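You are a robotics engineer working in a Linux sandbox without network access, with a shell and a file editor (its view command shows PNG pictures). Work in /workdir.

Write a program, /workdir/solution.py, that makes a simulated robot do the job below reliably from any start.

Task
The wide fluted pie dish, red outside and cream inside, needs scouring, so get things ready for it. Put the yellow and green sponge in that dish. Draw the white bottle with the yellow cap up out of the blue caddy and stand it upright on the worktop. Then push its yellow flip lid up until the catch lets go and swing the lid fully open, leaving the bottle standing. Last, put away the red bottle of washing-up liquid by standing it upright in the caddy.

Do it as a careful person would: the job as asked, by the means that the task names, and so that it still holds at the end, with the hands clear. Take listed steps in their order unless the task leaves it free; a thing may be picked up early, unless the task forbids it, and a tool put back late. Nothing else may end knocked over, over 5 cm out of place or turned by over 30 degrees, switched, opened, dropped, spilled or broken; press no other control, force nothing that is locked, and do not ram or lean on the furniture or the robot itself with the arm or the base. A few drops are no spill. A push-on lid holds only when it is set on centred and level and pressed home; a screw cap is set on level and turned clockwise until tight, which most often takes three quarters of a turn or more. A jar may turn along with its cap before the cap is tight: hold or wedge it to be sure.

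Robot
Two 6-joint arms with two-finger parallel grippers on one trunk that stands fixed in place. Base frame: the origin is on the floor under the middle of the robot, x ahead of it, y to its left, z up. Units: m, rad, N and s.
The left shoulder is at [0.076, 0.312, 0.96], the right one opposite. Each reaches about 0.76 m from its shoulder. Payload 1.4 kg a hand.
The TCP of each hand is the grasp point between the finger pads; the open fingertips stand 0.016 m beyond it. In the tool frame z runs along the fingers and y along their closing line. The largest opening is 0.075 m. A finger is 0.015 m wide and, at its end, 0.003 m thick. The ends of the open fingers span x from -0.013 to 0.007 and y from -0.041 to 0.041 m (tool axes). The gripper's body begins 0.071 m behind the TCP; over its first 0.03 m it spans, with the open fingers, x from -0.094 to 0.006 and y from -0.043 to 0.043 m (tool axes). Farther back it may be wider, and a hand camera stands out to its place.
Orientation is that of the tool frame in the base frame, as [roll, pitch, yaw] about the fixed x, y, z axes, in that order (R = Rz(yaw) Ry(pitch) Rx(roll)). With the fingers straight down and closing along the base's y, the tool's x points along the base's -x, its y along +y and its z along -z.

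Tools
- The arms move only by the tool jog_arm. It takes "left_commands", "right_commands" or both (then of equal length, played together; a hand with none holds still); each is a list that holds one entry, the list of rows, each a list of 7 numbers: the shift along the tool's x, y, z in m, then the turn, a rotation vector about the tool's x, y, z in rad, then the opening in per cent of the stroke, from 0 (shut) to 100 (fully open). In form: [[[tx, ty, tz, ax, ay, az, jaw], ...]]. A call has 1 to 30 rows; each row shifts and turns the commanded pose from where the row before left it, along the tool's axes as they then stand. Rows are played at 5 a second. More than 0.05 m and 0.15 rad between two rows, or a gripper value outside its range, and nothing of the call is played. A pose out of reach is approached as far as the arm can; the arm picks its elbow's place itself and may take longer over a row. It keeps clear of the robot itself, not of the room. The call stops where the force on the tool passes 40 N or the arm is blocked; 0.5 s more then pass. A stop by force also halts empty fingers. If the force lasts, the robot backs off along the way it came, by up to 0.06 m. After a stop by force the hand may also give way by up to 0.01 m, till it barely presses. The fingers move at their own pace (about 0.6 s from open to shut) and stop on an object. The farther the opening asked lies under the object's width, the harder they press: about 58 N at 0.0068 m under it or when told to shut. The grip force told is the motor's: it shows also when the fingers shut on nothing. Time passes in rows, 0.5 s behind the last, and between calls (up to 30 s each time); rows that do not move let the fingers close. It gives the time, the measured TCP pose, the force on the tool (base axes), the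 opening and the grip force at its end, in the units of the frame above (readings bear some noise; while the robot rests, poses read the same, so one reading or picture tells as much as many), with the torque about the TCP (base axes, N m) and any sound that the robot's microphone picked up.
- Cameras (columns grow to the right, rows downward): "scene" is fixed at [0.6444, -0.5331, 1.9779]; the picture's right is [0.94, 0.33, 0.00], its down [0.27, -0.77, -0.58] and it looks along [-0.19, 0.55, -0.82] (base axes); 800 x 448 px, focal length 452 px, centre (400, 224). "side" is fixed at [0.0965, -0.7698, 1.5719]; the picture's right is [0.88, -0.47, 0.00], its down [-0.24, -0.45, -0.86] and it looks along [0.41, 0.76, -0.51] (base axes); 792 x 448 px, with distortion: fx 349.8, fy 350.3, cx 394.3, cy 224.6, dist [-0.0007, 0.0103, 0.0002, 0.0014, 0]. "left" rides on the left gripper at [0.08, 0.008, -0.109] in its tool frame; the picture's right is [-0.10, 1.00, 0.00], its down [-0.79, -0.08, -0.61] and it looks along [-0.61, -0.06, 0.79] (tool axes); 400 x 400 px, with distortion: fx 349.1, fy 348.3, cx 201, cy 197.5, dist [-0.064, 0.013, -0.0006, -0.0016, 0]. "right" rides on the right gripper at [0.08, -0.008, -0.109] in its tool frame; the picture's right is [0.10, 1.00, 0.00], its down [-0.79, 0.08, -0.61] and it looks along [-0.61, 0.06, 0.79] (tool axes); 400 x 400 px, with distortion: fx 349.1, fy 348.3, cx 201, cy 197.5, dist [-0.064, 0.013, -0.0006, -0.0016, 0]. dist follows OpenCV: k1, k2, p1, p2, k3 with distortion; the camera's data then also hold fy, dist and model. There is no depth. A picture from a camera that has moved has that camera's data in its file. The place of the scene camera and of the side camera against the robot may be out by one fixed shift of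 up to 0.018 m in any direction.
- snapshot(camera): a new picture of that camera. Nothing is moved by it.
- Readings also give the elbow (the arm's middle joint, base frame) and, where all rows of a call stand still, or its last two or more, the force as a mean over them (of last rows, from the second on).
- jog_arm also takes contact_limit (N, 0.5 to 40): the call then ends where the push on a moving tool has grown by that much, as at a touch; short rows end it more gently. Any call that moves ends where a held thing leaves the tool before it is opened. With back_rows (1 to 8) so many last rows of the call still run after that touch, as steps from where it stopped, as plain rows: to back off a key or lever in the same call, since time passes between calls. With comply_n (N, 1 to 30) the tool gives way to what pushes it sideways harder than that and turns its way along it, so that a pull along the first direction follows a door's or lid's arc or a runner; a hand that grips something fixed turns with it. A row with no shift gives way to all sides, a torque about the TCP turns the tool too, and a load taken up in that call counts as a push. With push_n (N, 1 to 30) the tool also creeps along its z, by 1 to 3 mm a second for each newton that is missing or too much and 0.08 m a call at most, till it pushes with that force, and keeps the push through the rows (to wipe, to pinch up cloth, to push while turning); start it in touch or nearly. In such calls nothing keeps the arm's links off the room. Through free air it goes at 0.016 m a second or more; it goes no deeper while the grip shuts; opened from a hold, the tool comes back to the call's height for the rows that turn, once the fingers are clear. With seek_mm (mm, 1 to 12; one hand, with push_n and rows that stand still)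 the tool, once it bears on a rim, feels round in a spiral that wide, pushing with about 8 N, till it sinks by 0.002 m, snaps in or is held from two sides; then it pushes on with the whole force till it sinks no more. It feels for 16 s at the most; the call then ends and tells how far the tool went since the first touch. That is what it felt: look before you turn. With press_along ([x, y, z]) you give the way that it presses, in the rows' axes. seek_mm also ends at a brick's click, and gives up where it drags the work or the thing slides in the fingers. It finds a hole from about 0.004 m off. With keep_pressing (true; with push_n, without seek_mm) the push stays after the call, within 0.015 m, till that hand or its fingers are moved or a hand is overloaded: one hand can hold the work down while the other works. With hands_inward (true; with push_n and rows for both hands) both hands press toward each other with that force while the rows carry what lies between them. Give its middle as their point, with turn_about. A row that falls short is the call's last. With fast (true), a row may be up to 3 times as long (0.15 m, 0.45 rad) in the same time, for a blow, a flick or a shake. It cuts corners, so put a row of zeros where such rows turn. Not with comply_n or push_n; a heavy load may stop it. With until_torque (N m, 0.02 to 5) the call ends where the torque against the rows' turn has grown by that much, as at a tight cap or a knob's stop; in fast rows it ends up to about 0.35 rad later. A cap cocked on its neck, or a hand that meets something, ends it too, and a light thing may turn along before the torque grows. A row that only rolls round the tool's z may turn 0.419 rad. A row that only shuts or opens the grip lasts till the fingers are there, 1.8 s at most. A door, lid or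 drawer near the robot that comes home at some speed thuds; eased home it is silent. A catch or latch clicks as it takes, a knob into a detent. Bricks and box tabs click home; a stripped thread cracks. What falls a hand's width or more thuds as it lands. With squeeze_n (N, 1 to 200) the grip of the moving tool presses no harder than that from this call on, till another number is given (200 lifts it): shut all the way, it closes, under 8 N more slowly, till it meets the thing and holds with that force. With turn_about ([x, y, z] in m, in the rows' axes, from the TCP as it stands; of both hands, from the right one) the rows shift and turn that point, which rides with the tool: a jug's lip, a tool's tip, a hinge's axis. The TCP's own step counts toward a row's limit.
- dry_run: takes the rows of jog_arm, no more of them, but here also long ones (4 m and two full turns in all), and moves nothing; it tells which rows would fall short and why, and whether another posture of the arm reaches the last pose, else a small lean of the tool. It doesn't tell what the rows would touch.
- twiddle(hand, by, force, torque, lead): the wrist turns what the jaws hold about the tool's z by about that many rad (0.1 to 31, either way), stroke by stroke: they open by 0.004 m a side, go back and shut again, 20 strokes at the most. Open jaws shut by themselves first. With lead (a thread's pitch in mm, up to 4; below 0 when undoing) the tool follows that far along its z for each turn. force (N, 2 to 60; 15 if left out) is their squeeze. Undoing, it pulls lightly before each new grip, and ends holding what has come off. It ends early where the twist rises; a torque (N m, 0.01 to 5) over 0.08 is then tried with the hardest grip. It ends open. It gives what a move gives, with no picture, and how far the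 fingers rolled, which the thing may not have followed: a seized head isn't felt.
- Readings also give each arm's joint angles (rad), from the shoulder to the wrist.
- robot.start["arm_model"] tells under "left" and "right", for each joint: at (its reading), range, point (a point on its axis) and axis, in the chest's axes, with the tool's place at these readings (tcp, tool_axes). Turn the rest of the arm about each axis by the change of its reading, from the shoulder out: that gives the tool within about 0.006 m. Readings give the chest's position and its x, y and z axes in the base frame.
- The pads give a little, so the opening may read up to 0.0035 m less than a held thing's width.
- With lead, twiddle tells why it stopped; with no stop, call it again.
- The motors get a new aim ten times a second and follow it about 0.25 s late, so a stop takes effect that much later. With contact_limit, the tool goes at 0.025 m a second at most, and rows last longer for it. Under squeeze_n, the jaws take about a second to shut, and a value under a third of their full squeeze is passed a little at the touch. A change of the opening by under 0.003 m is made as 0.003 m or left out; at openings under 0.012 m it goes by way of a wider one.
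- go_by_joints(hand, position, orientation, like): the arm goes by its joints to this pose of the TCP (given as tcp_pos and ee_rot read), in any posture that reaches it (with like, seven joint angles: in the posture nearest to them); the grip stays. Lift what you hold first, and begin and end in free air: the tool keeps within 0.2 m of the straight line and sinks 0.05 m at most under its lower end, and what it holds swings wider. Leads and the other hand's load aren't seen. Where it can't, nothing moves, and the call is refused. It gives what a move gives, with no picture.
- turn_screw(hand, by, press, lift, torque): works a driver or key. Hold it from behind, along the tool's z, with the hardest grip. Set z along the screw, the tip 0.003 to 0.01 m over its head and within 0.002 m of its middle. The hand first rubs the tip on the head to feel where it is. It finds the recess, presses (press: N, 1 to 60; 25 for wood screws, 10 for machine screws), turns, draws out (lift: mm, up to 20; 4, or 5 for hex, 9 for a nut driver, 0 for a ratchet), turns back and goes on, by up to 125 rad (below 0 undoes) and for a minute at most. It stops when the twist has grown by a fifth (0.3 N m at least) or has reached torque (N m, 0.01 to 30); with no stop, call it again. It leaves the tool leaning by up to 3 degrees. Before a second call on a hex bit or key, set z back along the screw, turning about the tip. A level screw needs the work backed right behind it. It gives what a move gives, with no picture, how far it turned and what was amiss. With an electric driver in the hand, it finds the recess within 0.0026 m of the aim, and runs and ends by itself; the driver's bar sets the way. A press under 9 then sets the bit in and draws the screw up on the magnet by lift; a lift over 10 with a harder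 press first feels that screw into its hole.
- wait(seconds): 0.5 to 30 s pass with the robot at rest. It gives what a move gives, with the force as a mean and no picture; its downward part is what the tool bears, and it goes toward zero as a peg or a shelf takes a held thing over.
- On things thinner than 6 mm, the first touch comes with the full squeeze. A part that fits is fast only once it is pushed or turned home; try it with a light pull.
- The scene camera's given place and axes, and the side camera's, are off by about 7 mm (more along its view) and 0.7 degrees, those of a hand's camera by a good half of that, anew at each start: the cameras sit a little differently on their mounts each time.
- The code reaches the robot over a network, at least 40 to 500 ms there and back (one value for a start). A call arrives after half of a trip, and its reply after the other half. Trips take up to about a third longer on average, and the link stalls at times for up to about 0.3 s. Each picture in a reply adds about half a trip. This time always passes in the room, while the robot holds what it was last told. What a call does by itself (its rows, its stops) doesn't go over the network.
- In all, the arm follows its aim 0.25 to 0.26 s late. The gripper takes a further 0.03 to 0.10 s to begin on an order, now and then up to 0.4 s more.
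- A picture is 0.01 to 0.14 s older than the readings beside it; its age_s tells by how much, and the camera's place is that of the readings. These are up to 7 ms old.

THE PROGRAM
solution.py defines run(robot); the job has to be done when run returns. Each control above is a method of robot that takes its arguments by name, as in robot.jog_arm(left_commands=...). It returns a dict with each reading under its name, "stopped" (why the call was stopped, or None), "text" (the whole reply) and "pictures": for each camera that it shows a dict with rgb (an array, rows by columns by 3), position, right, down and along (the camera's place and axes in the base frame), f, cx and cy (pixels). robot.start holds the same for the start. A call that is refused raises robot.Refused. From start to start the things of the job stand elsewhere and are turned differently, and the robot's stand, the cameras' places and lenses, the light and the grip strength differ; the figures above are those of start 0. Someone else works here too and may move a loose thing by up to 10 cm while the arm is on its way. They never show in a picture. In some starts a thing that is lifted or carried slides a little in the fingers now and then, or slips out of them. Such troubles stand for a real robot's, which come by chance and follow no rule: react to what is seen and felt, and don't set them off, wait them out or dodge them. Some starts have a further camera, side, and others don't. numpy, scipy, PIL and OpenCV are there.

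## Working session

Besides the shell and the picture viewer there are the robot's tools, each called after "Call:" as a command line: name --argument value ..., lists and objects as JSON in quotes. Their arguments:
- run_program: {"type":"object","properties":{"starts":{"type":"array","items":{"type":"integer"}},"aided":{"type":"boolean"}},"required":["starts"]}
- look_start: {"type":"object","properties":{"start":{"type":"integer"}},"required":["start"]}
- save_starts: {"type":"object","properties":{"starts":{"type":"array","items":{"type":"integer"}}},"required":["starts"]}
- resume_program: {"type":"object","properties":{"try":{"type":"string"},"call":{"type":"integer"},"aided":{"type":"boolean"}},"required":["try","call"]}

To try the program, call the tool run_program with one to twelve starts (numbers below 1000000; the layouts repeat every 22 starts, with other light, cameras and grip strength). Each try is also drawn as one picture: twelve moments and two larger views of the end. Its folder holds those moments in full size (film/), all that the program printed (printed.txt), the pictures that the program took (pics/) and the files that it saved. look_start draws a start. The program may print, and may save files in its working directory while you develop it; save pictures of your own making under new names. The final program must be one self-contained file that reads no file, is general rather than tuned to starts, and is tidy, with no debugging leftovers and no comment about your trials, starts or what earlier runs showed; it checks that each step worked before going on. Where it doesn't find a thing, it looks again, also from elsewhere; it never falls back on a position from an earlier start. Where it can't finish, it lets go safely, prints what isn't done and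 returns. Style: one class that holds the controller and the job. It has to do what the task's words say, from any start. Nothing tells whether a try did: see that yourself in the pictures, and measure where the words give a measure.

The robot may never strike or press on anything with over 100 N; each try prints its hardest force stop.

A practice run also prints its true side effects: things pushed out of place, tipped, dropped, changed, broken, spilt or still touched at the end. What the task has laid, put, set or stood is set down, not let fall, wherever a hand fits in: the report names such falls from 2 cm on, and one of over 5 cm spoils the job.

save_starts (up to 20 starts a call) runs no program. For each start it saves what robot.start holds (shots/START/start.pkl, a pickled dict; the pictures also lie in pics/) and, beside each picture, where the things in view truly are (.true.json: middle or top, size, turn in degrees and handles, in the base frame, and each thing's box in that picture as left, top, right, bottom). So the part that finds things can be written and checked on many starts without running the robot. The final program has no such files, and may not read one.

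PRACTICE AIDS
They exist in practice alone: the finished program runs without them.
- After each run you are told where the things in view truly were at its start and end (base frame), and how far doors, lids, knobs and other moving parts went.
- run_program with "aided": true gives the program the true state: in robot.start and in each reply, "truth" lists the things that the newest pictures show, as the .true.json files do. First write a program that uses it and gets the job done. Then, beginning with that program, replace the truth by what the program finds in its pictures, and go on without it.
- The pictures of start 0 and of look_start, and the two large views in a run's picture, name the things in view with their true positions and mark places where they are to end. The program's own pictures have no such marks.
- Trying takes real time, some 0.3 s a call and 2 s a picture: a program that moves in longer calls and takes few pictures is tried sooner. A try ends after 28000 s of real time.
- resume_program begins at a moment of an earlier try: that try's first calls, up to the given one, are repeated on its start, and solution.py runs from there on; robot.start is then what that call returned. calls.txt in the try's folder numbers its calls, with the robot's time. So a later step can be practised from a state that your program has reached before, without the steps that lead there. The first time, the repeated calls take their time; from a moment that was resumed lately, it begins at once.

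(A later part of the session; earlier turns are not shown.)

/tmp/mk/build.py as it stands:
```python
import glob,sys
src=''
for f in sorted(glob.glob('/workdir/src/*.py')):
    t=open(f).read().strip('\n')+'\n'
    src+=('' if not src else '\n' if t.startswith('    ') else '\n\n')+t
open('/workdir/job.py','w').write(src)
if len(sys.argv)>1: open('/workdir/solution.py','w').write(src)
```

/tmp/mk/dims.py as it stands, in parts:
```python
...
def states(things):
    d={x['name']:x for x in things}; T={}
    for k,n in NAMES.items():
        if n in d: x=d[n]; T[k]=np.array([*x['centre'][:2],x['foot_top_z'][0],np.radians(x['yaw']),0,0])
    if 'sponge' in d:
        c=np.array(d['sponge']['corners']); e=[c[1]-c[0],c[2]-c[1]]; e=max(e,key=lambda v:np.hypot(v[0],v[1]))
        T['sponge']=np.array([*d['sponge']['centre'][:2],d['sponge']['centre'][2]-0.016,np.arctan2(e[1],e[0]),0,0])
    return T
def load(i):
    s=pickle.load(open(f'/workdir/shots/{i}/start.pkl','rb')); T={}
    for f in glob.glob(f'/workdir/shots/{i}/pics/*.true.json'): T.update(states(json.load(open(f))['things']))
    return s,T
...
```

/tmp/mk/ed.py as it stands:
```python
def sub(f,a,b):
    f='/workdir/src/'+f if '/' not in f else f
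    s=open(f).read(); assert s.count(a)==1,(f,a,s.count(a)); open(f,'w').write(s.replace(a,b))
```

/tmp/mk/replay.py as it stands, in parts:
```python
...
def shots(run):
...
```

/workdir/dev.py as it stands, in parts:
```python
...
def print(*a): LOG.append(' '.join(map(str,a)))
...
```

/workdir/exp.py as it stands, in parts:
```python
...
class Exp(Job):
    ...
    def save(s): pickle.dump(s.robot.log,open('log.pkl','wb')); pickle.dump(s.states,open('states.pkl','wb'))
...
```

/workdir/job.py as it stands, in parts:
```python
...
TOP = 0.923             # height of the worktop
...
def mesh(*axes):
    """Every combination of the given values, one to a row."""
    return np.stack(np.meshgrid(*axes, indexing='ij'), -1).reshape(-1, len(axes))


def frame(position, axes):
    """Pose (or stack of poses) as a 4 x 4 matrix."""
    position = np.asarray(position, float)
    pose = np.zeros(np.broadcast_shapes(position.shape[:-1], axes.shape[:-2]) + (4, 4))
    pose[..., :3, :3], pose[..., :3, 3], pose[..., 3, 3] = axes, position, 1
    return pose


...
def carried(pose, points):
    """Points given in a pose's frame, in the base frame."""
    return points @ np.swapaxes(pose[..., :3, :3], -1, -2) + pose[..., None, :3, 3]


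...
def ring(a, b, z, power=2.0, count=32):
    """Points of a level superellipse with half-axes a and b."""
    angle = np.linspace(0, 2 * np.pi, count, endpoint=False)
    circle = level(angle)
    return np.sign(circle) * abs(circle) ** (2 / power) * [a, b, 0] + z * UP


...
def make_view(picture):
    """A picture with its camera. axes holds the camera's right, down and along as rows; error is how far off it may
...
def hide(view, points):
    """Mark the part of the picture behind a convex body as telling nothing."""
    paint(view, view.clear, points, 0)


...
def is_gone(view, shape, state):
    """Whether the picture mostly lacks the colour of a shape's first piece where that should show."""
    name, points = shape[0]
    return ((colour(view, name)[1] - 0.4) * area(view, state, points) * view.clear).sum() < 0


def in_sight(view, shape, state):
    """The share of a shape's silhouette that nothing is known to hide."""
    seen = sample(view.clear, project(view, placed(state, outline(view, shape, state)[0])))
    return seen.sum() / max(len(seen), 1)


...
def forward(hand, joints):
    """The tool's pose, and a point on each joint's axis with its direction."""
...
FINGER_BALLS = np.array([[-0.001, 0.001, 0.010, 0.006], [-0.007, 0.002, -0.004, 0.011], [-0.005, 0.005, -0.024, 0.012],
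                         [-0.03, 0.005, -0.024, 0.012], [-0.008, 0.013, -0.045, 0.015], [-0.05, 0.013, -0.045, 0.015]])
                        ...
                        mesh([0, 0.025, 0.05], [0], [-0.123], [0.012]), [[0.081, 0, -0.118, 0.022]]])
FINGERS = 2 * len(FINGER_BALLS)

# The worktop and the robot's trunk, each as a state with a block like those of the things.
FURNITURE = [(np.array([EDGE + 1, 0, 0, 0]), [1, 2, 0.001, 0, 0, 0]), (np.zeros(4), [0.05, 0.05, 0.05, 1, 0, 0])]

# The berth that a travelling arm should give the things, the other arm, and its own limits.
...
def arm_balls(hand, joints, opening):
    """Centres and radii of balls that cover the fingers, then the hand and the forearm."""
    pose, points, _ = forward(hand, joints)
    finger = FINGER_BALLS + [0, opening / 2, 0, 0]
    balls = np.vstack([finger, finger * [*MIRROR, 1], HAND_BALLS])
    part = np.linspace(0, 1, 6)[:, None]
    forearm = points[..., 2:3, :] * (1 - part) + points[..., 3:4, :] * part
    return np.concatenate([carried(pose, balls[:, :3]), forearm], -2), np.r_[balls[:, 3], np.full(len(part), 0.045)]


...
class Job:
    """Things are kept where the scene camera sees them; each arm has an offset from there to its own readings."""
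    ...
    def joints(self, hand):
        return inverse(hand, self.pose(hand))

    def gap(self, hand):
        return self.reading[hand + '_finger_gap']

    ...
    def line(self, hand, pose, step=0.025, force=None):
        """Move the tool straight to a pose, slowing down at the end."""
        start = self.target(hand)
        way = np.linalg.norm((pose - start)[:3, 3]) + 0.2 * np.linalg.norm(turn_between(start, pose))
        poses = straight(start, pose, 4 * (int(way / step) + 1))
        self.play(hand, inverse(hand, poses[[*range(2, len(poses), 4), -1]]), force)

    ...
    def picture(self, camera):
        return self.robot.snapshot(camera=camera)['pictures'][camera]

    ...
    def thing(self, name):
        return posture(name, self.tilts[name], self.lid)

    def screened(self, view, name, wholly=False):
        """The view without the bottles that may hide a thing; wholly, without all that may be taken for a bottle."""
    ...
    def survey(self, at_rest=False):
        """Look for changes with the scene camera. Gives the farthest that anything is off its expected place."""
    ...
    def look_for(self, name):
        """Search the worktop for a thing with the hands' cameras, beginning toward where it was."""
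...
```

```bash
cd /workdir && wc -l tools/replay.py dev.py tools/devsol.sh tools/svq2.py tools/mock5.py && cat tools/replay.py dev.py tools/devsol.sh; cat runs/063_start136/pics/105_scene.json; ls runs/063_start136/pics | tail -30; cat runs/063_start136/printed.txt | head
```

```text
   25 tools/replay.py
  135 dev.py
    5 tools/devsol.sh
   22 tools/svq2.py
   18 tools/mock5.py
  205 total
"""iterate over the snapshots of a dev run: yields (call, camera, Job with the state just before, truth states, lid)"""
from dims import *
import copy,job,re,os
KEY=dict(white='white bottle',red='red bottle')
def mm(v): return '('+','.join(f'{x*1e3:.0f}' for x in v)+')'
class R:
    class Refused(Exception): pass
def shots(run):
    d=(glob.glob(f'/workdir/runs/{run}')+glob.glob(f'/workdir/runs/{run}*'))[0]; S=pickle.load(open(d+'/states.pkl','rb')); L=pickle.load(open(d+'/log.pkl','rb'))
    files=sorted(f for f in glob.glob(d+'/pics/*.png') if not os.path.basename(f).startswith('000'))
    calls=[int(l.split()[0]) for l in open(d+'/calls.txt') if 'snapshot' in l]
    first=min(S); calls=[c for c in calls if c>first]; files=files[-len(calls):]
    truth={}; reps=dict(L); done=-1
    for c,f in zip(calls,files):
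        for n,rep in L:
            if n<=c and rep.get('truth'):
                t=rep['truth']
                for x in (t['things'] if isinstance(t,dict) else t): truth[x['name']]=x
        T={KEY.get(k,k):v for k,v in states(list(truth.values())).items()}
        k=max(n for n in S if n<c); old=copy.deepcopy(S[k]); r=R(); r.start=old['reading']; j=Job(r)
        arms=old.pop('arms')
        for h in arms: j.arms[h].__dict__.update(arms[h].__dict__)
        j.__dict__.update(old)
        p=json.load(open(f[:-4]+'.json')); p['rgb']=cv2.imread(f)[:,:,::-1].copy(); j.picture=lambda c,p=p:p; j.truth=dict(truth)
        yield c,f[:-4].split('_')[-1],j,T,truth.get('cream cleaner flip lid',{}).get('now')
import sys,os,pickle,time,copy,glob,traceback
sys.path[:0]=['/workdir','/workdir/tools']
import job
from job import *
from dims import states
np.set_printoptions(precision=4,suppress=True,linewidth=220)
import builtins
LOG=[]
def print(*a): LOG.append(' '.join(map(str,a)))
def say(*a): print(*a); builtins.print(*a)
job.print=say
KEY=dict(white='white bottle',red='red bottle')
LIMIT=10
def mm(v): return '('+','.join(f'{x*1e3:.0f}' for x in v)+')'
def st(s): return f'({s[0]:.3f},{s[1]:.3f},{s[2]:.3f},{np.degrees(s[3]):.0f})'
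class Spy:
    def __init__(s,r): s.r=r; s.start=r.start; s.Refused=r.Refused; s.n=0; s.truth={}; s.T={}; s.log=[]; s.busy=lambda:(); s.note(r.start)
    def note(s,rep):
        t=rep.get('truth')
        if t:
            for x in (t['things'] if isinstance(t,dict) else t):
                o=s.truth.get(x['name'])
                if o and 'centre' in x and x['name'] in('pie dish','carry caddy','sponge','cream cleaner','washing-up liquid') and np.linalg.norm(np.subtract(x['centre'],o['centre']))>0.008 and x['name'] not in s.busy(): say(f'  [{s.n}] MOVED',x['name'],mm(np.subtract(x['centre'],o['centre'])),x.get('tilt'))
                s.truth[x['name']]=x
            s.T={KEY.get(k,k):v for k,v in states(list(s.truth.values())).items()}
        if rep.get('stopped'): say('  !!stopped',s.n,rep['stopped'])
        for k in rep:
            if any(w in k for w in('reach','sound','hear','short','clear')): print('  !!',s.n,k,rep[k])
        s.log.append((s.n,{k:v for k,v in rep.items() if k!='pictures'}))
        return rep
    def __getattr__(s,n):
        def f(**k):
            rep=getattr(s.r,n)(**k); s.n+=1; return s.note(rep)
        return f
class Dev(Job):
    def __init__(s,robot,resume=None):
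        super().__init__(Spy(robot)); s.saved={}; s.resumed=bool(resume); s.robot.busy=lambda:[{'red bottle':'washing-up liquid','white bottle':'cream cleaner'}.get(n,n) for n in s.unsure]
        if resume:
            run,k=resume; old=pickle.load(open(glob.glob(f'/workdir/runs/{run}*')[0]+'/states.pkl','rb'))[k]
            rd=old.pop('reading')|s.reading; arms=old.pop('arms')
            for h in arms: s.arms[h].__dict__.update(arms[h].__dict__)
            s.__dict__.update(old); s.reading=rd; s.robot.n=k; s.resumed=True
            if 'shown' not in old: s.shown={n:(v.copy(),0) for n,v in s.things.items() if n not in s.unsure}
            if s.usual_offset is None and old.get('registered'): s.usual_offset=s.arms['right'].offset*[1,1,0]
    def keep(s):
        d={k:v for k,v in s.__dict__.items() if k not in('robot','saved')}; d['reading']=d['reading']|{'pictures':{}}
        s.saved[s.robot.n]=copy.deepcopy(d)
    def where(s):
        return '>'.join(f.name for f in traceback.extract_stack() if f.filename.endswith('job.py') and f.name not in('run','<lambda>','play','bring','attempt','act','work','<genexpr>'))
    def recover(s,*a):
        s.troubles=getattr(s,'troubles',0)+1
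        if s.troubles>LIMIT: raise SystemExit('too many troubles')
        super().recover(*a)
    def attempt(s,action,*args):
        def act():
            try: action(*args)
            except Exception as e:
                if not isinstance(e,(RuntimeError,s.robot.Refused)): say('BUG',traceback.format_exc())
                raise
        return super().attempt(act)
    def get_ready(s):
        if not s.resumed: super().get_ready()
    def calibrate(s,h,p):
        r=super().calibrate(h,p); print('  calib',h,r,mm(s.arms[h].mount)); return r
    def play(s,h,*a,**k):
        try: super().play(h,*a,**k)
        finally:
            A=s.arms[h]; P=s.pose(h); G=s.target(h); z=P[:3,2]
            print(f"[{s.robot.n}] {s.reading['time']:.1f} {h[0].upper()} {s.where()} p={mm(P[:3,3])} hp={np.degrees(np.arctan2(z[1],z[0])):.0f},{np.degrees(np.arcsin(-z[2])):.0f} e={mm((P-G)[:3,3])} {np.degrees(np.linalg.norm(turn_between(P,G))):.1f}d aim={mm((A.aim-P)[:3,3])} w={A.model[12]:.1f} gap={s.gap(h)*1e3:.1f}")
            s.keep()
    def jaws(s,h,*a):
        super().jaws(h,*a); print(f"[{s.robot.n}] {s.reading['time']:.1f} {h[0].upper()} jaws {a} gap={s.gap(h)*1e3:.1f} force={s.reading[h+'_grasp_force']} e={mm(s.miss(h))}"); s.keep()
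    def look_for(s,n):
        say(f'[{s.robot.n}] look_for',n); super().look_for(n); print(f'[{s.robot.n}] found',st(s.things[n]),s.tilts[n],'true',st(s.robot.T.get(n,np.zeros(4)))); s.keep()
    def survey(s,*a,**k):
        r=super().survey(*a,**k); T=s.robot.T
        print(f'[{s.robot.n}] survey {r*1e3:.0f}','unsure',sorted(s.unsure),*[f"{n[0]}{st(v)}"+(f'/{s.tilts[n]}' if s.tilts[n] else '')+(mm((v-T[n])[:2]) if n in T else '') for n,v in s.things.items()])
        if T: print('      TRUE',*[f"{n[0]}{st(v)}" for n,v in T.items()],'tilts',[(n[:5],x.get('tilt')) for n,x in s.robot.truth.items() if x.get('tilt')],'lid',s.robot.truth.get('cream cleaner flip lid',{}).get('now'))
        s.keep(); return r
    def sight(s,h,n,*reach):
        old=job.locate; got=[]
        def loc(*a): r=old(*a); got.append(r); return r
        job.locate=loc
        try: return super().sight(h,n,*reach)
        finally:
            job.locate=old; T=s.robot.T; s.keep()
            if got: print(f'[{s.robot.n}] sight',h[0].upper(),n,st(got[0][0]),f'reach {reach[0]} lean {np.degrees(got[0][0][4:]).round(1)} sup {got[0][1]:.2f}',(f"lid {np.degrees(s.lid):.0f}/{s.robot.truth.get('cream cleaner flip lid',{}).get('now')}" if n[0]=='w' and s.lid_pushes else ''),'offset',mm(s.arms[h].offset),('vs true '+mm((got[0][0]-T[n])[:3])+f' {np.degrees(wrap(got[0][0][3]-T[n][3],np.pi)):.0f}') if n in T else '')
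    def follow(s,h,v):
        r=super().follow(h,v)
        if s.arms[h].holds=='red bottle': print(f'  follow off {r*1e3:.0f} offset',mm(s.arms[h].offset))
        return r
    def plan(s,*legs):
        p=super().plan(*legs)
        if any(a.holds for a in s.arms.values()): print('  replan',legs,p.choice.round(3),f'margin {p.margin*1e3:.0f} cost {p.cost:.2f}')
        return p
    def choose(s,rate,b):
        p=super().choose(rate,b)
        if len(b) in(3,5): print('  choice',p.choice.round(3),f'margin {p.margin*1e3:.0f}')
        return p
    def best_plan(s,*a):
        p=super().best_plan(*a); print('  plan',p.legs,p.choice.round(3),f'margin {p.margin*1e3:.0f} cost {p.cost:.2f}'); return p
def go(robot,resume=None,cls=Dev):
    j=cls(robot,resume)
    try: j.run()
    except SystemExit as e: say(e)
    finally: open('log.txt','w').write('\n'.join(LOG)); LOG.clear(); pickle.dump(j.saved,open('states.pkl','wb')); pickle.dump(j.robot.log,open('log.pkl','wb'))
class Nudge(Dev):
    """Emulates a thing having been moved: the program's belief is made stale just before it plans."""
    def stale(s,names):
        rng=s.__dict__.setdefault('nr',np.random.default_rng(int(abs(s.pose('left')[0,3])*1e5)+int(abs(s.things['dish'][1])*1e4)))
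        R={'sponge':0.055,'red bottle':0.04,'white bottle':0.04,'dish':0.125}
        for _ in range(200):
            d=np.r_[level(rng.uniform(0,7))*rng.uniform(0.04,0.1),rng.uniform(-0.4,0.4)*(names[0] in('sponge','red bottle')),0,0]; p=s.things[names[0]]+d
            rest=s.blocks('left',{n:v for n,v in s.things.items() if n not in names})
            pts=np.vstack([placed(s.things[n]+d+s.shift('left'),around(b,0.0)*[1,1,0]+0.01*UP) for n in names for b in s.thing(n).blocks[:1]])
            if pts[:,0].min()>EDGE+0.02 and pts[:,0].max()<0.85 and room(pts,0.0,solid(rest))>0.01: break
        else: return
        for n in names:
            s.things[n]=s.things[n]+d
            if n in s.shown: s.shown[n]=(s.shown[n][0]+d,s.shown[n][1])
        say(f'[{s.robot.n}] STALE',names,mm(d[:2]))
    def once(s,key,p):
        done=s.__dict__.setdefault('nudged',set())
        if key in done: return False
        done.add(key); return s.random.random()<p
    def best_plan(s,name,*a):
        if s.once(name,0.7): s.stale(['caddy',name] if s.site_of(name)=='caddy' else [name])
        return super().best_plan(name,*a)
    def open_lid(s):
        if s.once('lid',0.5): s.stale(['white bottle'])
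        return super().open_lid()
    def plan(s,*legs):
        name,hand,site=legs[0]
        if s.arms[hand].holds and site!='worktop' and s.once(site,0.7): s.stale([site])
        return super().plan(*legs)
#!/bin/bash
# usage: devsol.sh [RUN CALL]
cd /workdir; python3 tools/build.py
R=None; [ -n "$1" ] && R="('$1',$2)"
printf "import sys\nsys.path.insert(0,'/workdir')\nimport dev\ndef run(robot): dev.go(robot,$R)\n" > solution.py
{"position": [-0.0325, 0.7213, 1.6523], "right": [-0.7965, -0.6046, 0.0], "down": [-0.3529, 0.4649, -0.812], "along": [0.4909, -0.6467, -0.5837], "f": 435.6, "cx": 400.0, "cy": 224.0, "age_s": 0.093}218_scene.json
218_scene.png
220_right.json
220_right.png
223_scene.json
223_scene.png
230_scene.json
230_scene.png
232_right.json
232_right.png
235_scene.json
235_scene.png
243_scene.json
243_scene.png
245_right.json
245_right.png
248_scene.json
248_scene.png
256_scene.json
256_scene.png
258_right.json
258_right.png
261_scene.json
261_scene.png
268_scene.json
268_scene.png
270_right.json
270_right.png
273_scene.json
273_scene.png
Next: put the sponge in the dish
Trouble: the sponge is not as it was expected
Next: put the sponge in the dish
Next: stand the white bottle on the worktop
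Next: stand the white bottle on the worktop
Trouble: something has been moved
Next: stand the white bottle on the worktop
Trouble: something has been moved
Next: stand the white bottle on the worktop
Trouble: something has been moved
```

```bash
cd /workdir && python3 - <<'E'
from PIL import Image
import glob
fs=['105','107','115','120']
W=Image.new('RGB',(1600,896))
for i,f in enumerate(fs):
    W.paste(Image.open(f'runs/063_start136/pics/{f}_scene.png'),((i%2)*800,(i//2)*448))
W.save('view/q.png')
E
```

```text
(no output)
```

View /workdir/view/q.png

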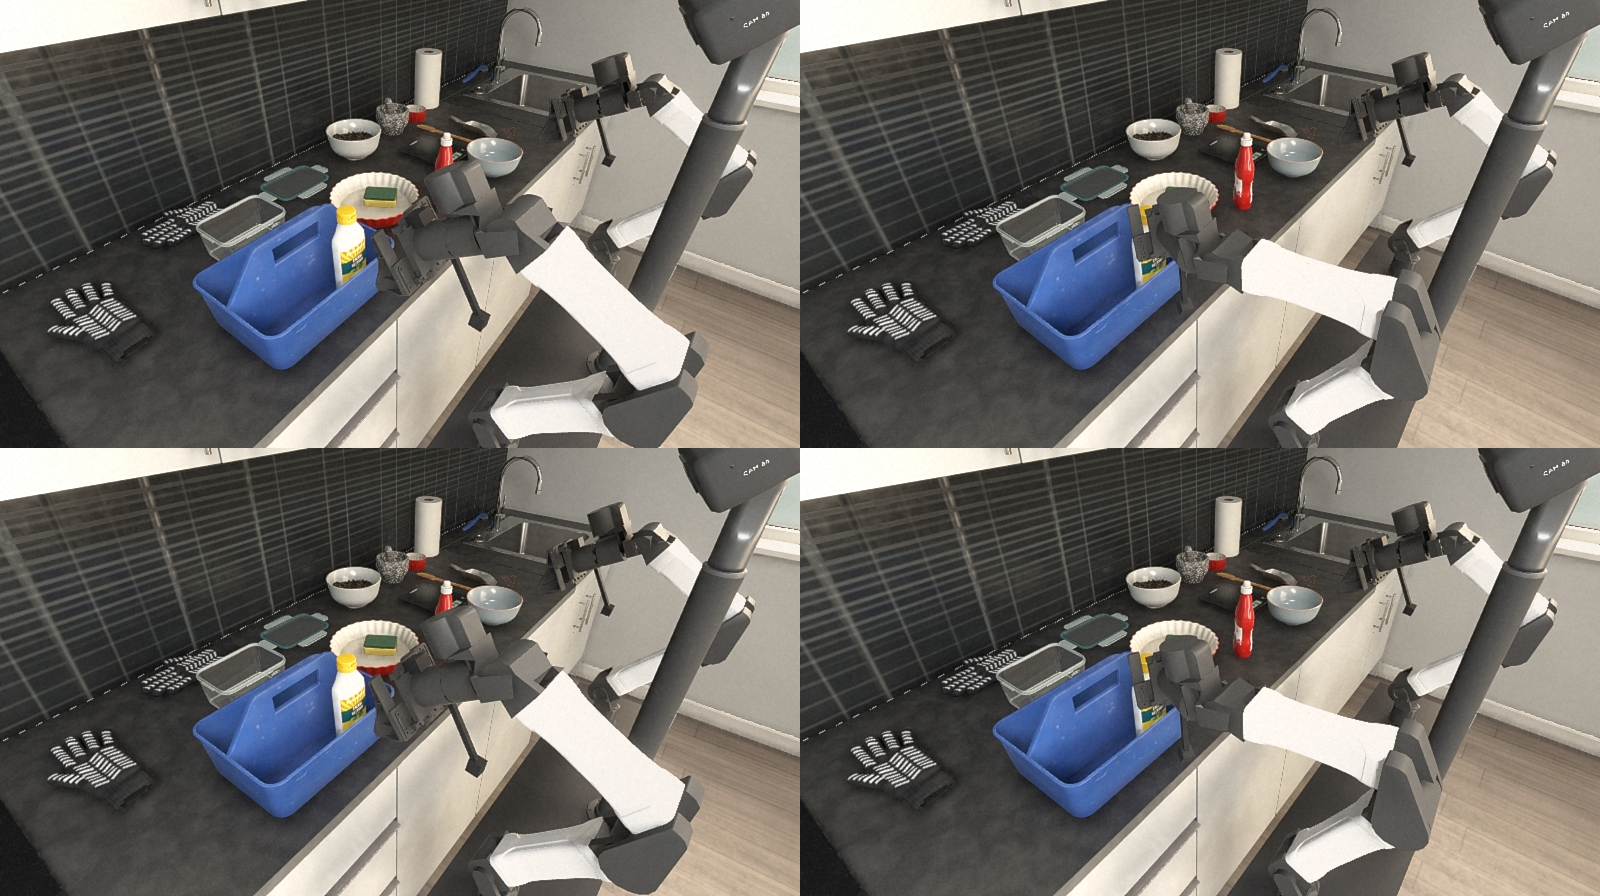

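```bash
cd /workdir && sed -i 's/^LIMIT=10/LIMIT=4/' dev.py && tools/devsol.sh && cat solution.py
```

```text
import sys
sys.path.insert(0,'/workdir')
import dev
def run(robot): dev.go(robot,None)
```

Call:
run_program --starts '[136]' --aided true

```text
start 136: the program ran to its end; ended at 641 s after 187 calls; force stops 0; side effects: none; picture: runs/064_start136/film.png
truly, at the start (base frame, m): sponge middle [0.447, 0.02, 0.939]; pie dish middle [0.672, -0.093, 0.945], turned -162.0 degrees; cream cleaner middle [0.493, 0.2, 1.03], turned -90.0 degrees; main worktop top [0.74, -0.11, 0.923], turned -90.0 degrees; cream cleaner flip lid middle [0.493, 0.2, 1.137], turned to -0.0 degrees (shut 0.0, open 150.0); washing-up liquid middle [0.417, -0.193, 1.035], turned -167.0 degrees; carry caddy middle [0.552, 0.29, 1.028], turned -90.0 degrees; grey-blue bowl middle [0.502, -0.5, 0.965], turned -90.0 degrees
truly, at the end (base frame, m): sponge middle [0.66, -0.098, 0.946]; pie dish middle [0.672, -0.093, 0.945], turned -162.0 degrees; cream cleaner middle [0.449, -0.085, 1.026], turned -69.0 degrees; main worktop top [0.74, -0.11, 0.923], turned -90.0 degrees; cream cleaner flip lid middle [0.486, -0.071, 1.137], turned to 150.0 degrees (shut 0.0, open 150.0); washing-up liquid middle [0.48, 0.195, 1.039], turned -117.0 degrees; carry caddy middle [0.552, 0.29, 1.028], turned -90.0 degrees; grey-blue bowl middle [0.502, -0.5, 0.965], turned -90.0 degrees
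truly, parts that move: cream cleaner flip lid turns from 0 (shut) to 150 (open) degrees: -0 at the start, -0 to 150 on the way, 150 at the end; cutlery drawer slides from 0 (shut) to 420 (open) mm: 0 at the start, 0 to 0 on the way, 0 at the end; front lid clip turns from 0 (shut) to 90 (open) degrees: 0 at the start, 0 to 0 on the way, 0 at the end; right lid clip turns from 0 (shut) to 90 (open) degrees: 0 at the start, 0 to 0 on the way, 0 at the end; left lid clip turns from 0 (shut) to 90 (open) degrees: 0 at the start, 0 to 0 on the way, 0 at the end; back lid clip turns from 0 (shut) to 90 (open) degrees: 0 at the start, 0 to 0 on the way, 0 at the end
[9] look_for red bottle
[18] look_for sponge
Next: put the sponge in the dish
Next: stand the white bottle on the worktop
  !!stopped 52 stopped (right hand): the held thing left the tool; the commanded pose is now the measured one
Trouble: the right arm stopped: stopped (right hand): the held thing left the tool; the commanded pose is now the measured one
[61] look_for red bottle
Next: stand the white bottle on the worktop
Next: stand the white bottle on the worktop
  !!stopped 95 stopped (left hand): the held thing left the tool; the commanded pose is now the measured one
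Trouble: the left arm stopped: stopped (left hand): the held thing left the tool; the commanded pose is now the measured one
Next: stand the white bottle on the worktop
Next: open the flip lid
Next: stand the red bottle in the caddy
The job is done.
```

```bash
cd /workdir && cp solution_v56.py solution.py && grep -E "survey|look_for|found|sight|Next|Trouble|plan" runs/064_start136/log.txt | cut -c1-260 | head -70
```

```text
[5] survey 0 unsure ['red bottle', 'sponge'] w(0.524,0.180,0.923,-90)(31,-20) c(0.578,0.284,0.923,-91)(26,-6) d(0.709,-0.118,0.923,-90)(37,-25)
[7] sight L white bottle (0.492,0.193,0.940,-92) reach 0.08 lean [-2.5 -2.3] sup 0.84  offset (-32,13,17) vs true (-1,-7,13) -2
[9] survey 0 unsure ['red bottle', 'sponge'] w(0.524,0.180,0.923,-92)(31,-20) c(0.578,0.284,0.923,-91)(26,-6) d(0.709,-0.118,0.923,-90)(37,-25)
[9] look_for red bottle
[10] 37.7 R take_stock>look_for>travel>swing p=(297,-186,1178) hp=26,36 e=(1,4,-2) 1.1d aim=(-1,-1,0) w=0.0 gap=74.9
[12] 69.7 R take_stock>look_for>park>travel>swing p=(280,-303,1181) hp=-1,30 e=(0,-3,1) 1.3d aim=(0,-1,-1) w=0.0 gap=74.9
[13] 71.1 R take_stock>look_for>travel>swing p=(320,-303,1179) hp=-0,35 e=(-0,-3,-1) 0.6d aim=(-0,1,1) w=0.0 gap=74.9
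[15] 103.2 R take_stock>look_for>park>travel>swing p=(279,-298,1179) hp=1,30 e=(-1,2,-1) 0.7d aim=(1,-1,0) w=0.0 gap=74.9
[16] 106.0 L take_stock>look_for>travel>swing p=(229,101,1174) hp=-49,36 e=(1,1,-6) 1.6d aim=(-0,-1,3) w=0.0 gap=74.9
[18] 139.3 L take_stock>look_for>park>travel>swing p=(280,297,1182) hp=-1,30 e=(0,-3,2) 1.5d aim=(-0,1,-1) w=0.0 gap=74.9
[18] found (0.432,-0.215,0.940,-177) 0 true (0.417,-0.193,0.923,-167)
[18] look_for sponge
[19] 142.9 R take_stock>look_for>travel>swing p=(298,-190,1121) hp=25,60 e=(2,0,1) 0.4d aim=(-2,-1,0) w=0.0 gap=74.9
[21] 176.0 R take_stock>look_for>park>travel>swing p=(279,-300,1180) hp=0,30 e=(-1,0,-0) 0.3d aim=(1,-1,0) w=0.0 gap=74.9
[21] found (0.483,0.018,0.913,-70) 0 true (0.447,0.020,0.923,107)
Next: put the sponge in the dish
  plan (('sponge', 'right', 'dish'),) [ 1.103  0.95  -0.241  0.016 -0.005 -0.013  0.384  0.036 -0.308] margin 12 cost 3.12
[23] survey 0 unsure [] w(0.524,0.180,0.927,-92)(31,-20) c(0.578,0.284,0.923,-91)(26,-6) d(0.709,-0.118,0.923,-90)(37,-25) r(0.432,-0.215,0.923,-177)(15,-22) s(0.483,0.018,0.923,-70)(36,-2)
[24] sight R sponge (0.450,0.030,0.922,-70) reach 0.06 lean [-0.7 -3. ] sup 0.67  offset (-33,12,-1) vs true (3,10,-1) 3
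[26] sight R sponge (0.448,0.032,0.924,-70) reach 0.025 lean [-0.2 -3.1] sup 0.65  offset (-35,14,1) vs true (1,12,1) 3
[31] survey 0 unsure ['sponge'] w(0.524,0.180,0.927,-92)(31,-20) c(0.578,0.284,0.923,-91)(26,-6) d(0.709,-0.118,0.923,-90)(37,-25) r(0.432,-0.215,0.923,-177)(15,-22) s(0.487,0.019,0.923,-70)(37,-2)
  replan (('sponge', 'right', 'dish'),) [ 0.026  0.678 -0.002  0.001 -0.003 -0.01   0.395  0.042 -0.282] margin 11 cost 2.36
[34] survey 0 unsure ['sponge'] w(0.524,0.180,0.927,-92)(31,-20) c(0.578,0.284,0.923,-91)(26,-6) d(0.709,-0.118,0.923,-90)(37,-25) r(0.432,-0.215,0.923,-177)(15,-22) s(0.657,-0.104,0.931,164)(43,-16)
[42] sight R sponge (0.670,-0.099,0.936,164) reach 0.012 lean [-2.6  1. ] sup 0.35  offset (-31,18,5) vs true (10,-1,6) 2
[44] survey 21 unsure [] w(0.524,0.180,0.927,-92)(31,-20) c(0.578,0.284,0.923,-91)(26,-6) d(0.709,-0.118,0.923,-90)(37,-25) r(0.432,-0.215,0.923,-177)(15,-22) s(0.682,-0.124,0.931,160)(22,-26)
Next: stand the white bottle on the worktop
  plan (('red bottle', 'right', 'worktop'), ('white bottle', 'left', 'worktop')) [ 0.006  0.261  0.     0.     0.514 -0.249  0.     0.    -0.286 -0.388  0.101  0.     0.     0.44  -0.098  0.     0.    -0.024] margin 17 cost 0.67
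[46] survey 0 unsure [] w(0.524,0.180,0.927,-92)(31,-20) c(0.578,0.284,0.923,-91)(26,-6) d(0.709,-0.118,0.923,-90)(37,-25) r(0.432,-0.215,0.923,-177)(15,-22) s(0.682,-0.124,0.931,160)(22,-26)
[47] sight R red bottle (0.417,-0.195,0.925,-175) reach 0.06 lean [-3.2 -2.7] sup 0.54  offset (-15,20,2) vs true (-0,-2,2) -8
[49] sight R red bottle (0.419,-0.196,0.925,-172) reach 0.025 lean [-3.3 -2.6] sup 0.57  offset (-12,19,2) vs true (2,-3,2) -5
Trouble: the right arm stopped: stopped (right hand): the held thing left the tool; the commanded pose is now the measured one
[61] survey 0 unsure ['red bottle'] w(0.524,0.180,0.927,-92)(31,-20) c(0.578,0.284,0.923,-91)(26,-6) d(0.709,-0.118,0.923,-90)(37,-25) r(0.456,-0.205,0.923,-172)(44,-11) s(0.682,-0.124,0.931,160)(22,-26)
[61] look_for red bottle
[62] 304.0 R take_stock>look_for>travel>swing p=(297,-192,1180) hp=25,35 e=(1,-2,0) 0.1d aim=(-0,2,2) w=0.0 gap=74.9
[64] 325.6 R take_stock>look_for>park>travel>swing p=(280,-299,1177) hp=-0,31 e=(0,1,-3) 0.6d aim=(1,1,-0) w=0.0 gap=74.9
[64] found (0.424,-0.215,0.927,-169) 0 true (0.412,-0.194,0.923,-167)
Next: stand the white bottle on the worktop
  plan (('red bottle', 'right', 'worktop'), ('white bottle', 'left', 'worktop')) [ 0.111  0.239  0.     0.     0.531 -0.247  0.     0.    -0.25  -0.414  0.108  0.     0.     0.44  -0.098  0.     0.    -0.043] margin 17 cost 0.67
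[66] survey 0 unsure [] w(0.524,0.180,0.927,-92)(31,-20) c(0.578,0.284,0.923,-91)(26,-6) d(0.709,-0.118,0.923,-90)(37,-25) r(0.424,-0.215,0.923,-169)(12,-21) s(0.682,-0.124,0.931,160)(22,-26)
[67] sight R red bottle (0.412,-0.196,0.925,-169) reach 0.06 lean [-3.3 -2.6] sup 0.53  offset (-12,18,2) vs true (0,-2,2) -2
[69] sight R red bottle (0.414,-0.197,0.925,-167) reach 0.025 lean [-3.1 -2.2] sup 0.49  offset (-10,18,2) vs true (2,-3,2) 0
[74] survey 0 unsure ['red bottle'] w(0.524,0.180,0.927,-92)(31,-20) c(0.578,0.284,0.923,-91)(26,-6) d(0.709,-0.118,0.923,-90)(37,-25) r(0.422,-0.214,0.923,-167)(13,-20) s(0.682,-0.124,0.931,160)(22,-26)
  replan (('red bottle', 'right', 'worktop'), ('white bottle', 'left', 'worktop')) [ 1.628  0.19   0.     0.     0.533 -0.25   0.     0.    -0.315 -0.393  0.104  0.     0.     0.44  -0.098  0.     0.    -0.025] margin 17 cost 0.66
[78] survey 7 unsure ['red bottle'] w(0.524,0.180,0.927,-92)(31,-20) c(0.578,0.284,0.923,-91)(26,-6) d(0.709,-0.118,0.923,-90)(37,-25) r(0.548,-0.261,0.923,169)(16,-16) s(0.682,-0.124,0.931,160)(22,-26)
[85] sight R red bottle (0.531,-0.247,0.926,168) reach 0.025 lean [-4.4 -0.6] sup 0.60  offset (-20,14,3) vs true (-2,-1,3) 0
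[87] survey 16 unsure [] w(0.524,0.180,0.927,-92)(31,-20) c(0.578,0.284,0.923,-91)(26,-6) d(0.709,-0.118,0.923,-90)(37,-25) r(0.557,-0.277,0.923,172)(24,-31) s(0.682,-0.124,0.931,160)(22,-26)
Next: stand the white bottle on the worktop
  plan (('white bottle', 'left', 'worktop'),) [-0.391  0.097  0.     0.     0.44  -0.104  0.     0.    -0.033] margin 17 cost 0.61
[89] survey 0 unsure [] w(0.524,0.180,0.927,-92)(31,-20) c(0.578,0.284,0.923,-91)(26,-6) d(0.709,-0.118,0.923,-90)(37,-25) r(0.557,-0.277,0.923,172)(24,-31) s(0.682,-0.124,0.931,160)(22,-26)
[90] sight L white bottle (0.481,0.197,0.947,-91) reach 0.06 lean [ 0.7 -0.6] sup 0.80  offset (-43,16,20) vs true (-12,-3,20) -1
[92] sight L white bottle (0.483,0.198,0.945,-89) reach 0.025 lean [ 0.4 -0.2] sup 0.74  offset (-41,18,18) vs true (-10,-2,18) 1
Trouble: the left arm stopped: stopped (left hand): the held thing left the tool; the commanded pose is now the measured one
[103] survey 47 unsure [] w(0.513,0.183,0.927,-90)(26,-16) c(0.578,0.284,0.923,-91)(26,-6) d(0.709,-0.118,0.923,-90)(37,-25) r(0.557,-0.277,0.923,172)(24,-31) s(0.682,-0.124,0.931,160)(22,-26)
Next: stand the white bottle on the worktop
  plan (('white bottle', 'left', 'worktop'),) [-0.45   0.113  0.     0.     0.44  -0.098  0.     0.    -0.067] margin 27 cost 0.45
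[105] survey 0 unsure [] w(0.513,0.183,0.927,-90)(26,-16) c(0.578,0.284,0.923,-91)(26,-6) d(0.709,-0.118,0.923,-90)(37,-25) r(0.557,-0.277,0.923,172)(24,-31) s(0.682,-0.124,0.931,160)(22,-26)
[106] sight L white bottle (0.474,0.196,0.946,-90) reach 0.06 lean [ 1.5 -0.3] sup 0.74  offset (-39,13,19) vs true (-13,-3,19) -1
[108] sight L white bottle (0.476,0.197,0.945,-89) reach 0.025 lean [ 0.6 -0.7] sup 0.73  offset (-37,14,18) vs true (-11,-2,18) -0
[114] survey 0 unsure ['white bottle'] w(0.511,0.185,0.927,-89)(27,-13) c(0.578,0.284,0.923,-91)(26,-6) d(0.709,-0.118,0.923,-90)(37,-25) r(0.557,-0.277,0.923,172)(24,-31) s(0.682,-0.124,0.931,160)(22,-26)
  replan (('white bottle', 'left', 'worktop'),) [ 0.495 -0.063  0.     0.     0.44  -0.102  0.     0.    -0.087] margin 33 cost 0.32
[120] survey 0 unsure ['white bottle'] w(0.471,-0.118,0.923,-70)(24,-20) c(0.578,0.284,0.923,-91)(26,-6) d(0.709,-0.118,0.923,-90)(37,-25) r(0.557,-0.277,0.923,172)(24,-31) s(0.682,-0.124,0.931,160)(22,-26)
[129] sight L white bottle (0.441,-0.093,0.935,-70) reach 0.025 lean [-3.9  0.8] sup 0.72  offset (-34,23,12) vs true (-8,-8,12) -1
[131] survey 5 unsure [] w(0.474,-0.111,0.923,-70)(25,-26) c(0.578,0.284,0.923,-91)(26,-6) d(0.709,-0.118,0.923,-90)(37,-25) r(0.557,-0.277,0.923,172)(24,-31) s(0.682,-0.124,0.931,160)(22,-26)
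Next: open the flip lid
[133] survey 0 unsure [] w(0.474,-0.111,0.923,-70)(25,-26) c(0.578,0.284,0.923,-91)(26,-6) d(0.709,-0.118,0.923,-90)(37,-25) r(0.557,-0.277,0.923,172)(24,-31) s(0.682,-0.124,0.931,160)(22,-26)
[134] sight L white bottle (0.434,-0.082,0.944,-69) reach 0.06 lean [ 2.1 -2.3] sup 0.44  offset (-40,29,21) vs true (-15,3,21) -0
[136] sight L white bottle (0.434,-0.084,0.942,-70) reach 0.025 lean [-0.3 -2.8] sup 0.27  offset (-41,27,19) vs true (-15,1,19) -1
[141] sight R white bottle (0.449,-0.083,0.925,-69) reach 0.05 lean [-2.7 -3. ] sup 0.65  offset (-25,28,2) vs true (1,2,2) 0
[144] sight R white bottle (0.451,-0.084,0.925,-68) reach 0.012 lean [-2.9 -1.5] sup 0.37  offset (-24,27,2) vs true (2,1,2) 1
[149] sight R white bottle (0.451,-0.083,0.925,-68) reach 0.012 lean [-2.9 -2. ] sup 0.57 lid 40/44.2 offset (-24,28,2) vs true (2,2,2) -0
```

```bash
cd /workdir && cat > tools/loop136.py <<'E'
import sys; sys.path[:0]=['/workdir','/workdir/tools']
import pickle,copy,json,cv2,numpy as np,job
from job import *
np.set_printoptions(precision=3,suppress=True)
S=pickle.load(open('runs/064_start136/states.pkl','rb'))
class R: pass
def mk(k):
    old=copy.deepcopy(S[k]); r=R(); r.start=old['reading']; j=Job(r); arms=old.pop('arms')
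    for h in arms: j.arms[h].__dict__.update(arms[h].__dict__)
    j.__dict__.update(old); return j
def pic(n):
    f='runs/063_start136/pics/'+n; p=json.load(open(f+'.json')); p['rgb']=cv2.imread(f+'.png')[:,:,::-1].copy(); return p
j=mk(87); rest=copy.deepcopy(j.reading); near=mk(89).reading
j.things['red bottle'][:4]=[0.545,-0.25,TOP,np.radians(135)]; j.shown.pop('red bottle')
views=[]; oc=Job.check
def chk(s,name,view,at_rest):
    if name=='red bottle': views.append(view)
    r=oc(s,name,view,at_rest)
    if name=='red bottle': print('   in sight',in_sight(s.screened(view,name),s.thing(name).shape,s.things[name]),'gone',is_gone(view,s.thing(name).shape,s.things[name]))
    return r
Job.check=chk
for n,rd,ar in(('105_scene',rest,True),('107_scene',near,False),('115_scene',rest,True),('117_right',None,0),('120_scene',near,False),('128_scene',rest,True)):
    j.picture=lambda c,p=pic(n):p
    if rd is None:
        j.travel=lambda *a:None; j.park=lambda *a:None
        p=pic(n); A=np.array([p['right'],p['down'],p['along']]); 
        p0=json.load(open('runs/063_start136/pics/000_right.json')); s0=pickle.load(open('runs/064_start136/log.pkl','rb'))[0][1]
        T0=frame(s0['right_tcp_pos'],Rotation.from_euler('xyz',s0['right_ee_rot']).as_matrix())
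        C0=frame(p0['position'],np.array([p0['right'],p0['down'],p0['along']]).T); T=frame(p['position'],A.T)@np.linalg.inv(C0)@T0
        j.reading=dict(rest,right_tcp_pos=T[:3,3],right_ee_rot=Rotation.from_matrix(T[:3,:3]).as_euler('xyz'))
        if 'red bottle' in j.unsure: j.look_for('red bottle')
        print(n,j.things['red bottle']); continue
    j.reading=copy.deepcopy(rd); r=j.survey(ar); print(n,round(r,3),j.unsure,j.things['red bottle'])
v=views[2]; im=np.clip(v.rgb,0,255).astype(np.uint8)[:,:,::-1].copy()
im=cv2.resize(im,None,fx=2,fy=2); m=cv2.resize((v.clear<0.5).astype(np.uint8),None,fx=2,fy=2)
cv2.drawContours(im,cv2.findContours(m,cv2.RETR_LIST,cv2.CHAIN_APPROX_NONE)[0],-1,(0,255,0),1); cv2.imwrite('view/q.png',im)
E
python3 tools/loop136.py
```

```text
   in sight 0.9995117 gone True
105_scene 0.024 set() [ 0.545 -0.25   0.923  2.356  0.    -0.   ]
   in sight 1.0 gone False
107_scene 0.009 set() [ 0.548 -0.258  0.923  2.337  0.    -0.   ]
   in sight 1.0 gone True
115_scene 0.0 {'red bottle'} [ 0.548 -0.258  0.923  2.337  0.    -0.   ]
117_right [ 0.521 -0.251  0.921  1.253  0.     0.   ]
   in sight 1.0 gone False
120_scene 0.031 set() [ 0.55  -0.262  0.921  2.326  0.    -0.   ]
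   in sight 1.0 gone True
128_scene 0.0 {'red bottle'} [ 0.55  -0.262  0.921  2.326  0.    -0.   ]
```

View /workdir/view/q.png

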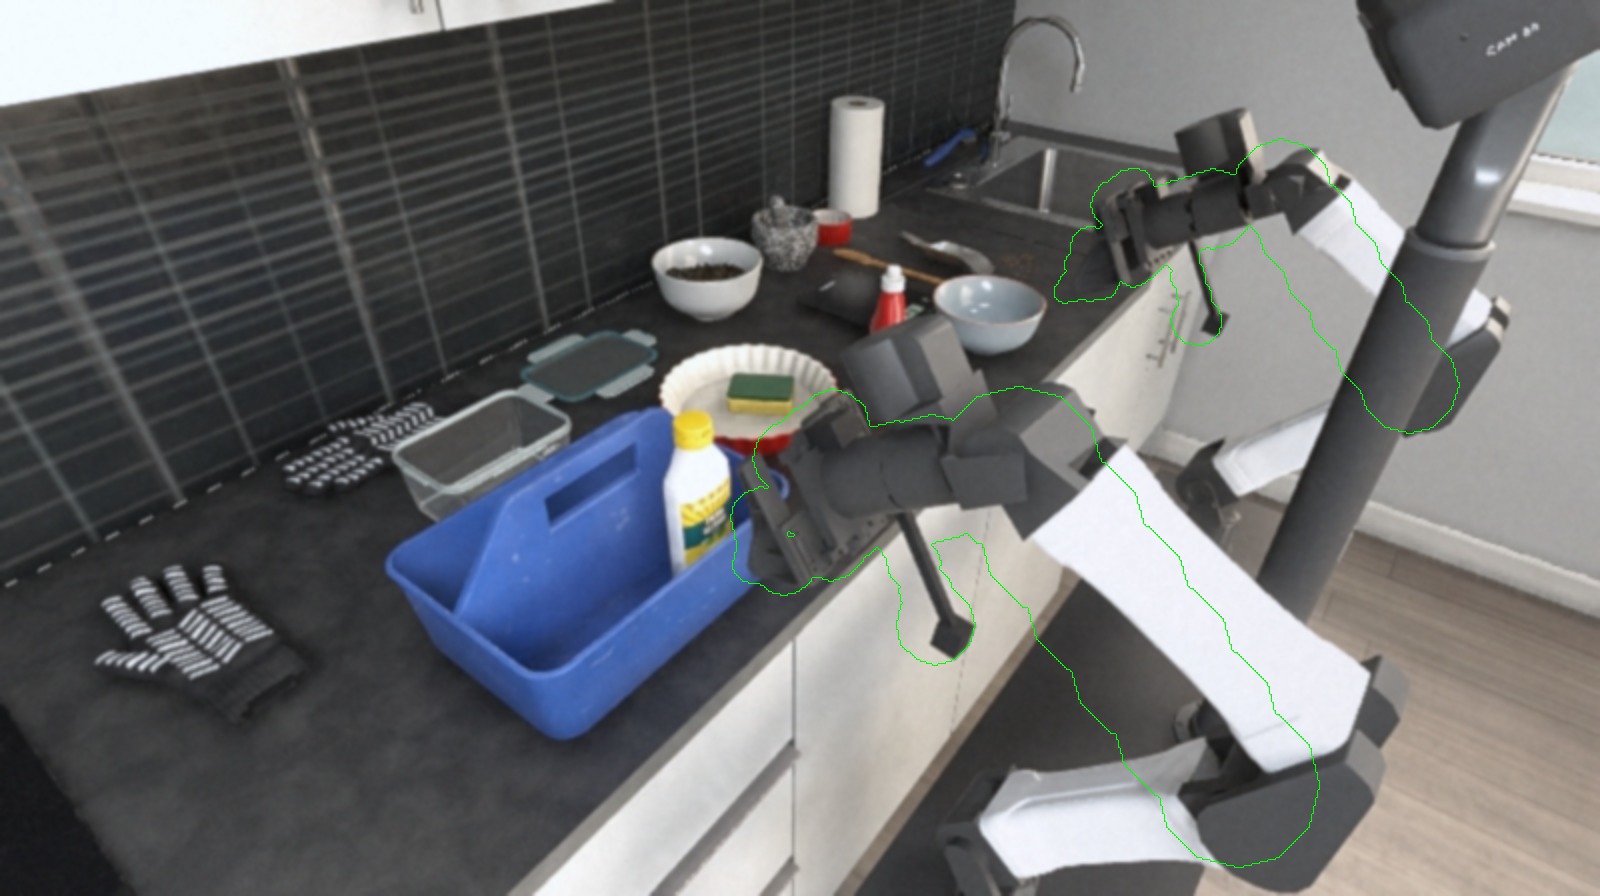

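```bash
cd /workdir && cat tools/ed.py && python3 - <<'E'
import sys; sys.path.insert(0,'tools')
from ed import sub
sub('src/e_room.py','''    """Centres and radii of balls that cover the fingers, then the hand and the forearm."""
    pose, points, _ = forward(hand, joints)
''','''    """Centres and radii of balls that cover the fingers, then the hand, the cranked forearm and the wrist's motor."""
    pose, points, axes = forward(hand, joints)
''')
sub('src/e_room.py','''    part = np.linspace(0, 1, 6)[:, None]
    forearm = points[..., 2:3, :] * (1 - part) + points[..., 3:4, :] * part
    return np.concatenate([carried(pose, balls[:, :3]), forearm], -2), np.r_[balls[:, 3], np.full(len(part), 0.045)]
''','''    elbow, forearm = points[..., 2:3, :], points[..., 3:4, :] - points[..., 2:3, :]
    along, above = FOREARM_BALLS.T[..., None]
    rest = [elbow + along * forearm + above * np.cross(forearm, axes[..., 2:3, :]),
            points[..., 4:5, :] + 0.06 * axes[..., 4:5, :]]
    return (np.concatenate([carried(pose, balls[:, :3]), *rest], -2),
            np.r_[balls[:, 3], np.full(len(FOREARM_BALLS) + 1, 0.045)])
''')
sub('src/e_room.py','''FINGERS = 2 * len(FINGER_BALLS)
''','''FINGERS = 2 * len(FINGER_BALLS)

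# Balls along the line from the elbow to the wrist and above it, in lengths of that line.
FOREARM_BALLS = np.vstack([mesh(np.linspace(0, 1, 6), [0]), [[0.15, 0.2], [0.35, 0.15], [0.55, 0.1]]])
''')
E
python3 tools/build.py; cat > tools/armmask.py <<'E'
import sys; sys.path[:0]=['/workdir','/workdir/tools']
from replay import *
from job import *
ims=[]
for run,calls in [a.split(':') for a in sys.argv[1:]]:
    want=[int(c) for c in calls.split(',')]; k=0
    for c,cam,j,T,lid in shots(run):
        if cam!='scene': continue
        k+=1
        if k not in want: continue
        v=make_view(j.picture('scene')); disc=ring(1,1,0,count=12)@v.axes
        for hand,arm in j.arms.items():
            for centre,radius in zip(*arm_balls(hand,j.joints(hand),j.gap(hand))): hide(v,centre-arm.offset+(radius+0.008)*disc)
        im=np.clip(v.rgb,0,255).astype(np.uint8)[:,:,::-1].copy()
        cv2.drawContours(im,cv2.findContours((v.clear<0.5).astype(np.uint8),cv2.RETR_LIST,cv2.CHAIN_APPROX_NONE)[0],-1,(0,255,0),1); ims.append(cv2.resize(im,(800,448)))
while len(ims)%2: ims.append(0*ims[0])
cv2.imwrite('view/q.png',np.vstack([np.hstack(ims[i:i+2]) for i in range(0,len(ims),2)]))
E
ls -d runs/*/states.pkl | tail -30 | tr '\n' ' '
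```

```text
def sub(f,a,b):
    f='/workdir/src/'+f if '/' not in f else f
    s=open(f).read(); assert s.count(a)==1,(f,a,s.count(a)); open(f,'w').write(s.replace(a,b))
runs/044_start46/states.pkl runs/045_start46/states.pkl runs/046_start56/states.pkl runs/047_start46/states.pkl runs/047_start56/states.pkl runs/047_start60/states.pkl runs/047_start61/states.pkl runs/047_start62/states.pkl runs/047_start63/states.pkl runs/047_start64/states.pkl runs/047_start65/states.pkl runs/047_start66/states.pkl runs/047_start67/states.pkl runs/047_start68/states.pkl runs/047_start69/states.pkl runs/048_start64/states.pkl runs/048_start65/states.pkl runs/048_start70/states.pkl runs/048_start71/states.pkl runs/048_start72/states.pkl runs/048_start73/states.pkl runs/048_start74/states.pkl runs/048_start75/states.pkl runs/052_start100/states.pkl runs/052_start108/states.pkl runs/054_start116/states.pkl runs/055_start116/states.pkl runs/055_start56/states.pkl runs/055_start72/states.pkl runs/064_start136/states.pkl 
```

```bash
cd /workdir && python3 tools/armmask.py 064_start136:2,4,16 048_start72:3,8 048_start74:6
```

```text
(no output)
```

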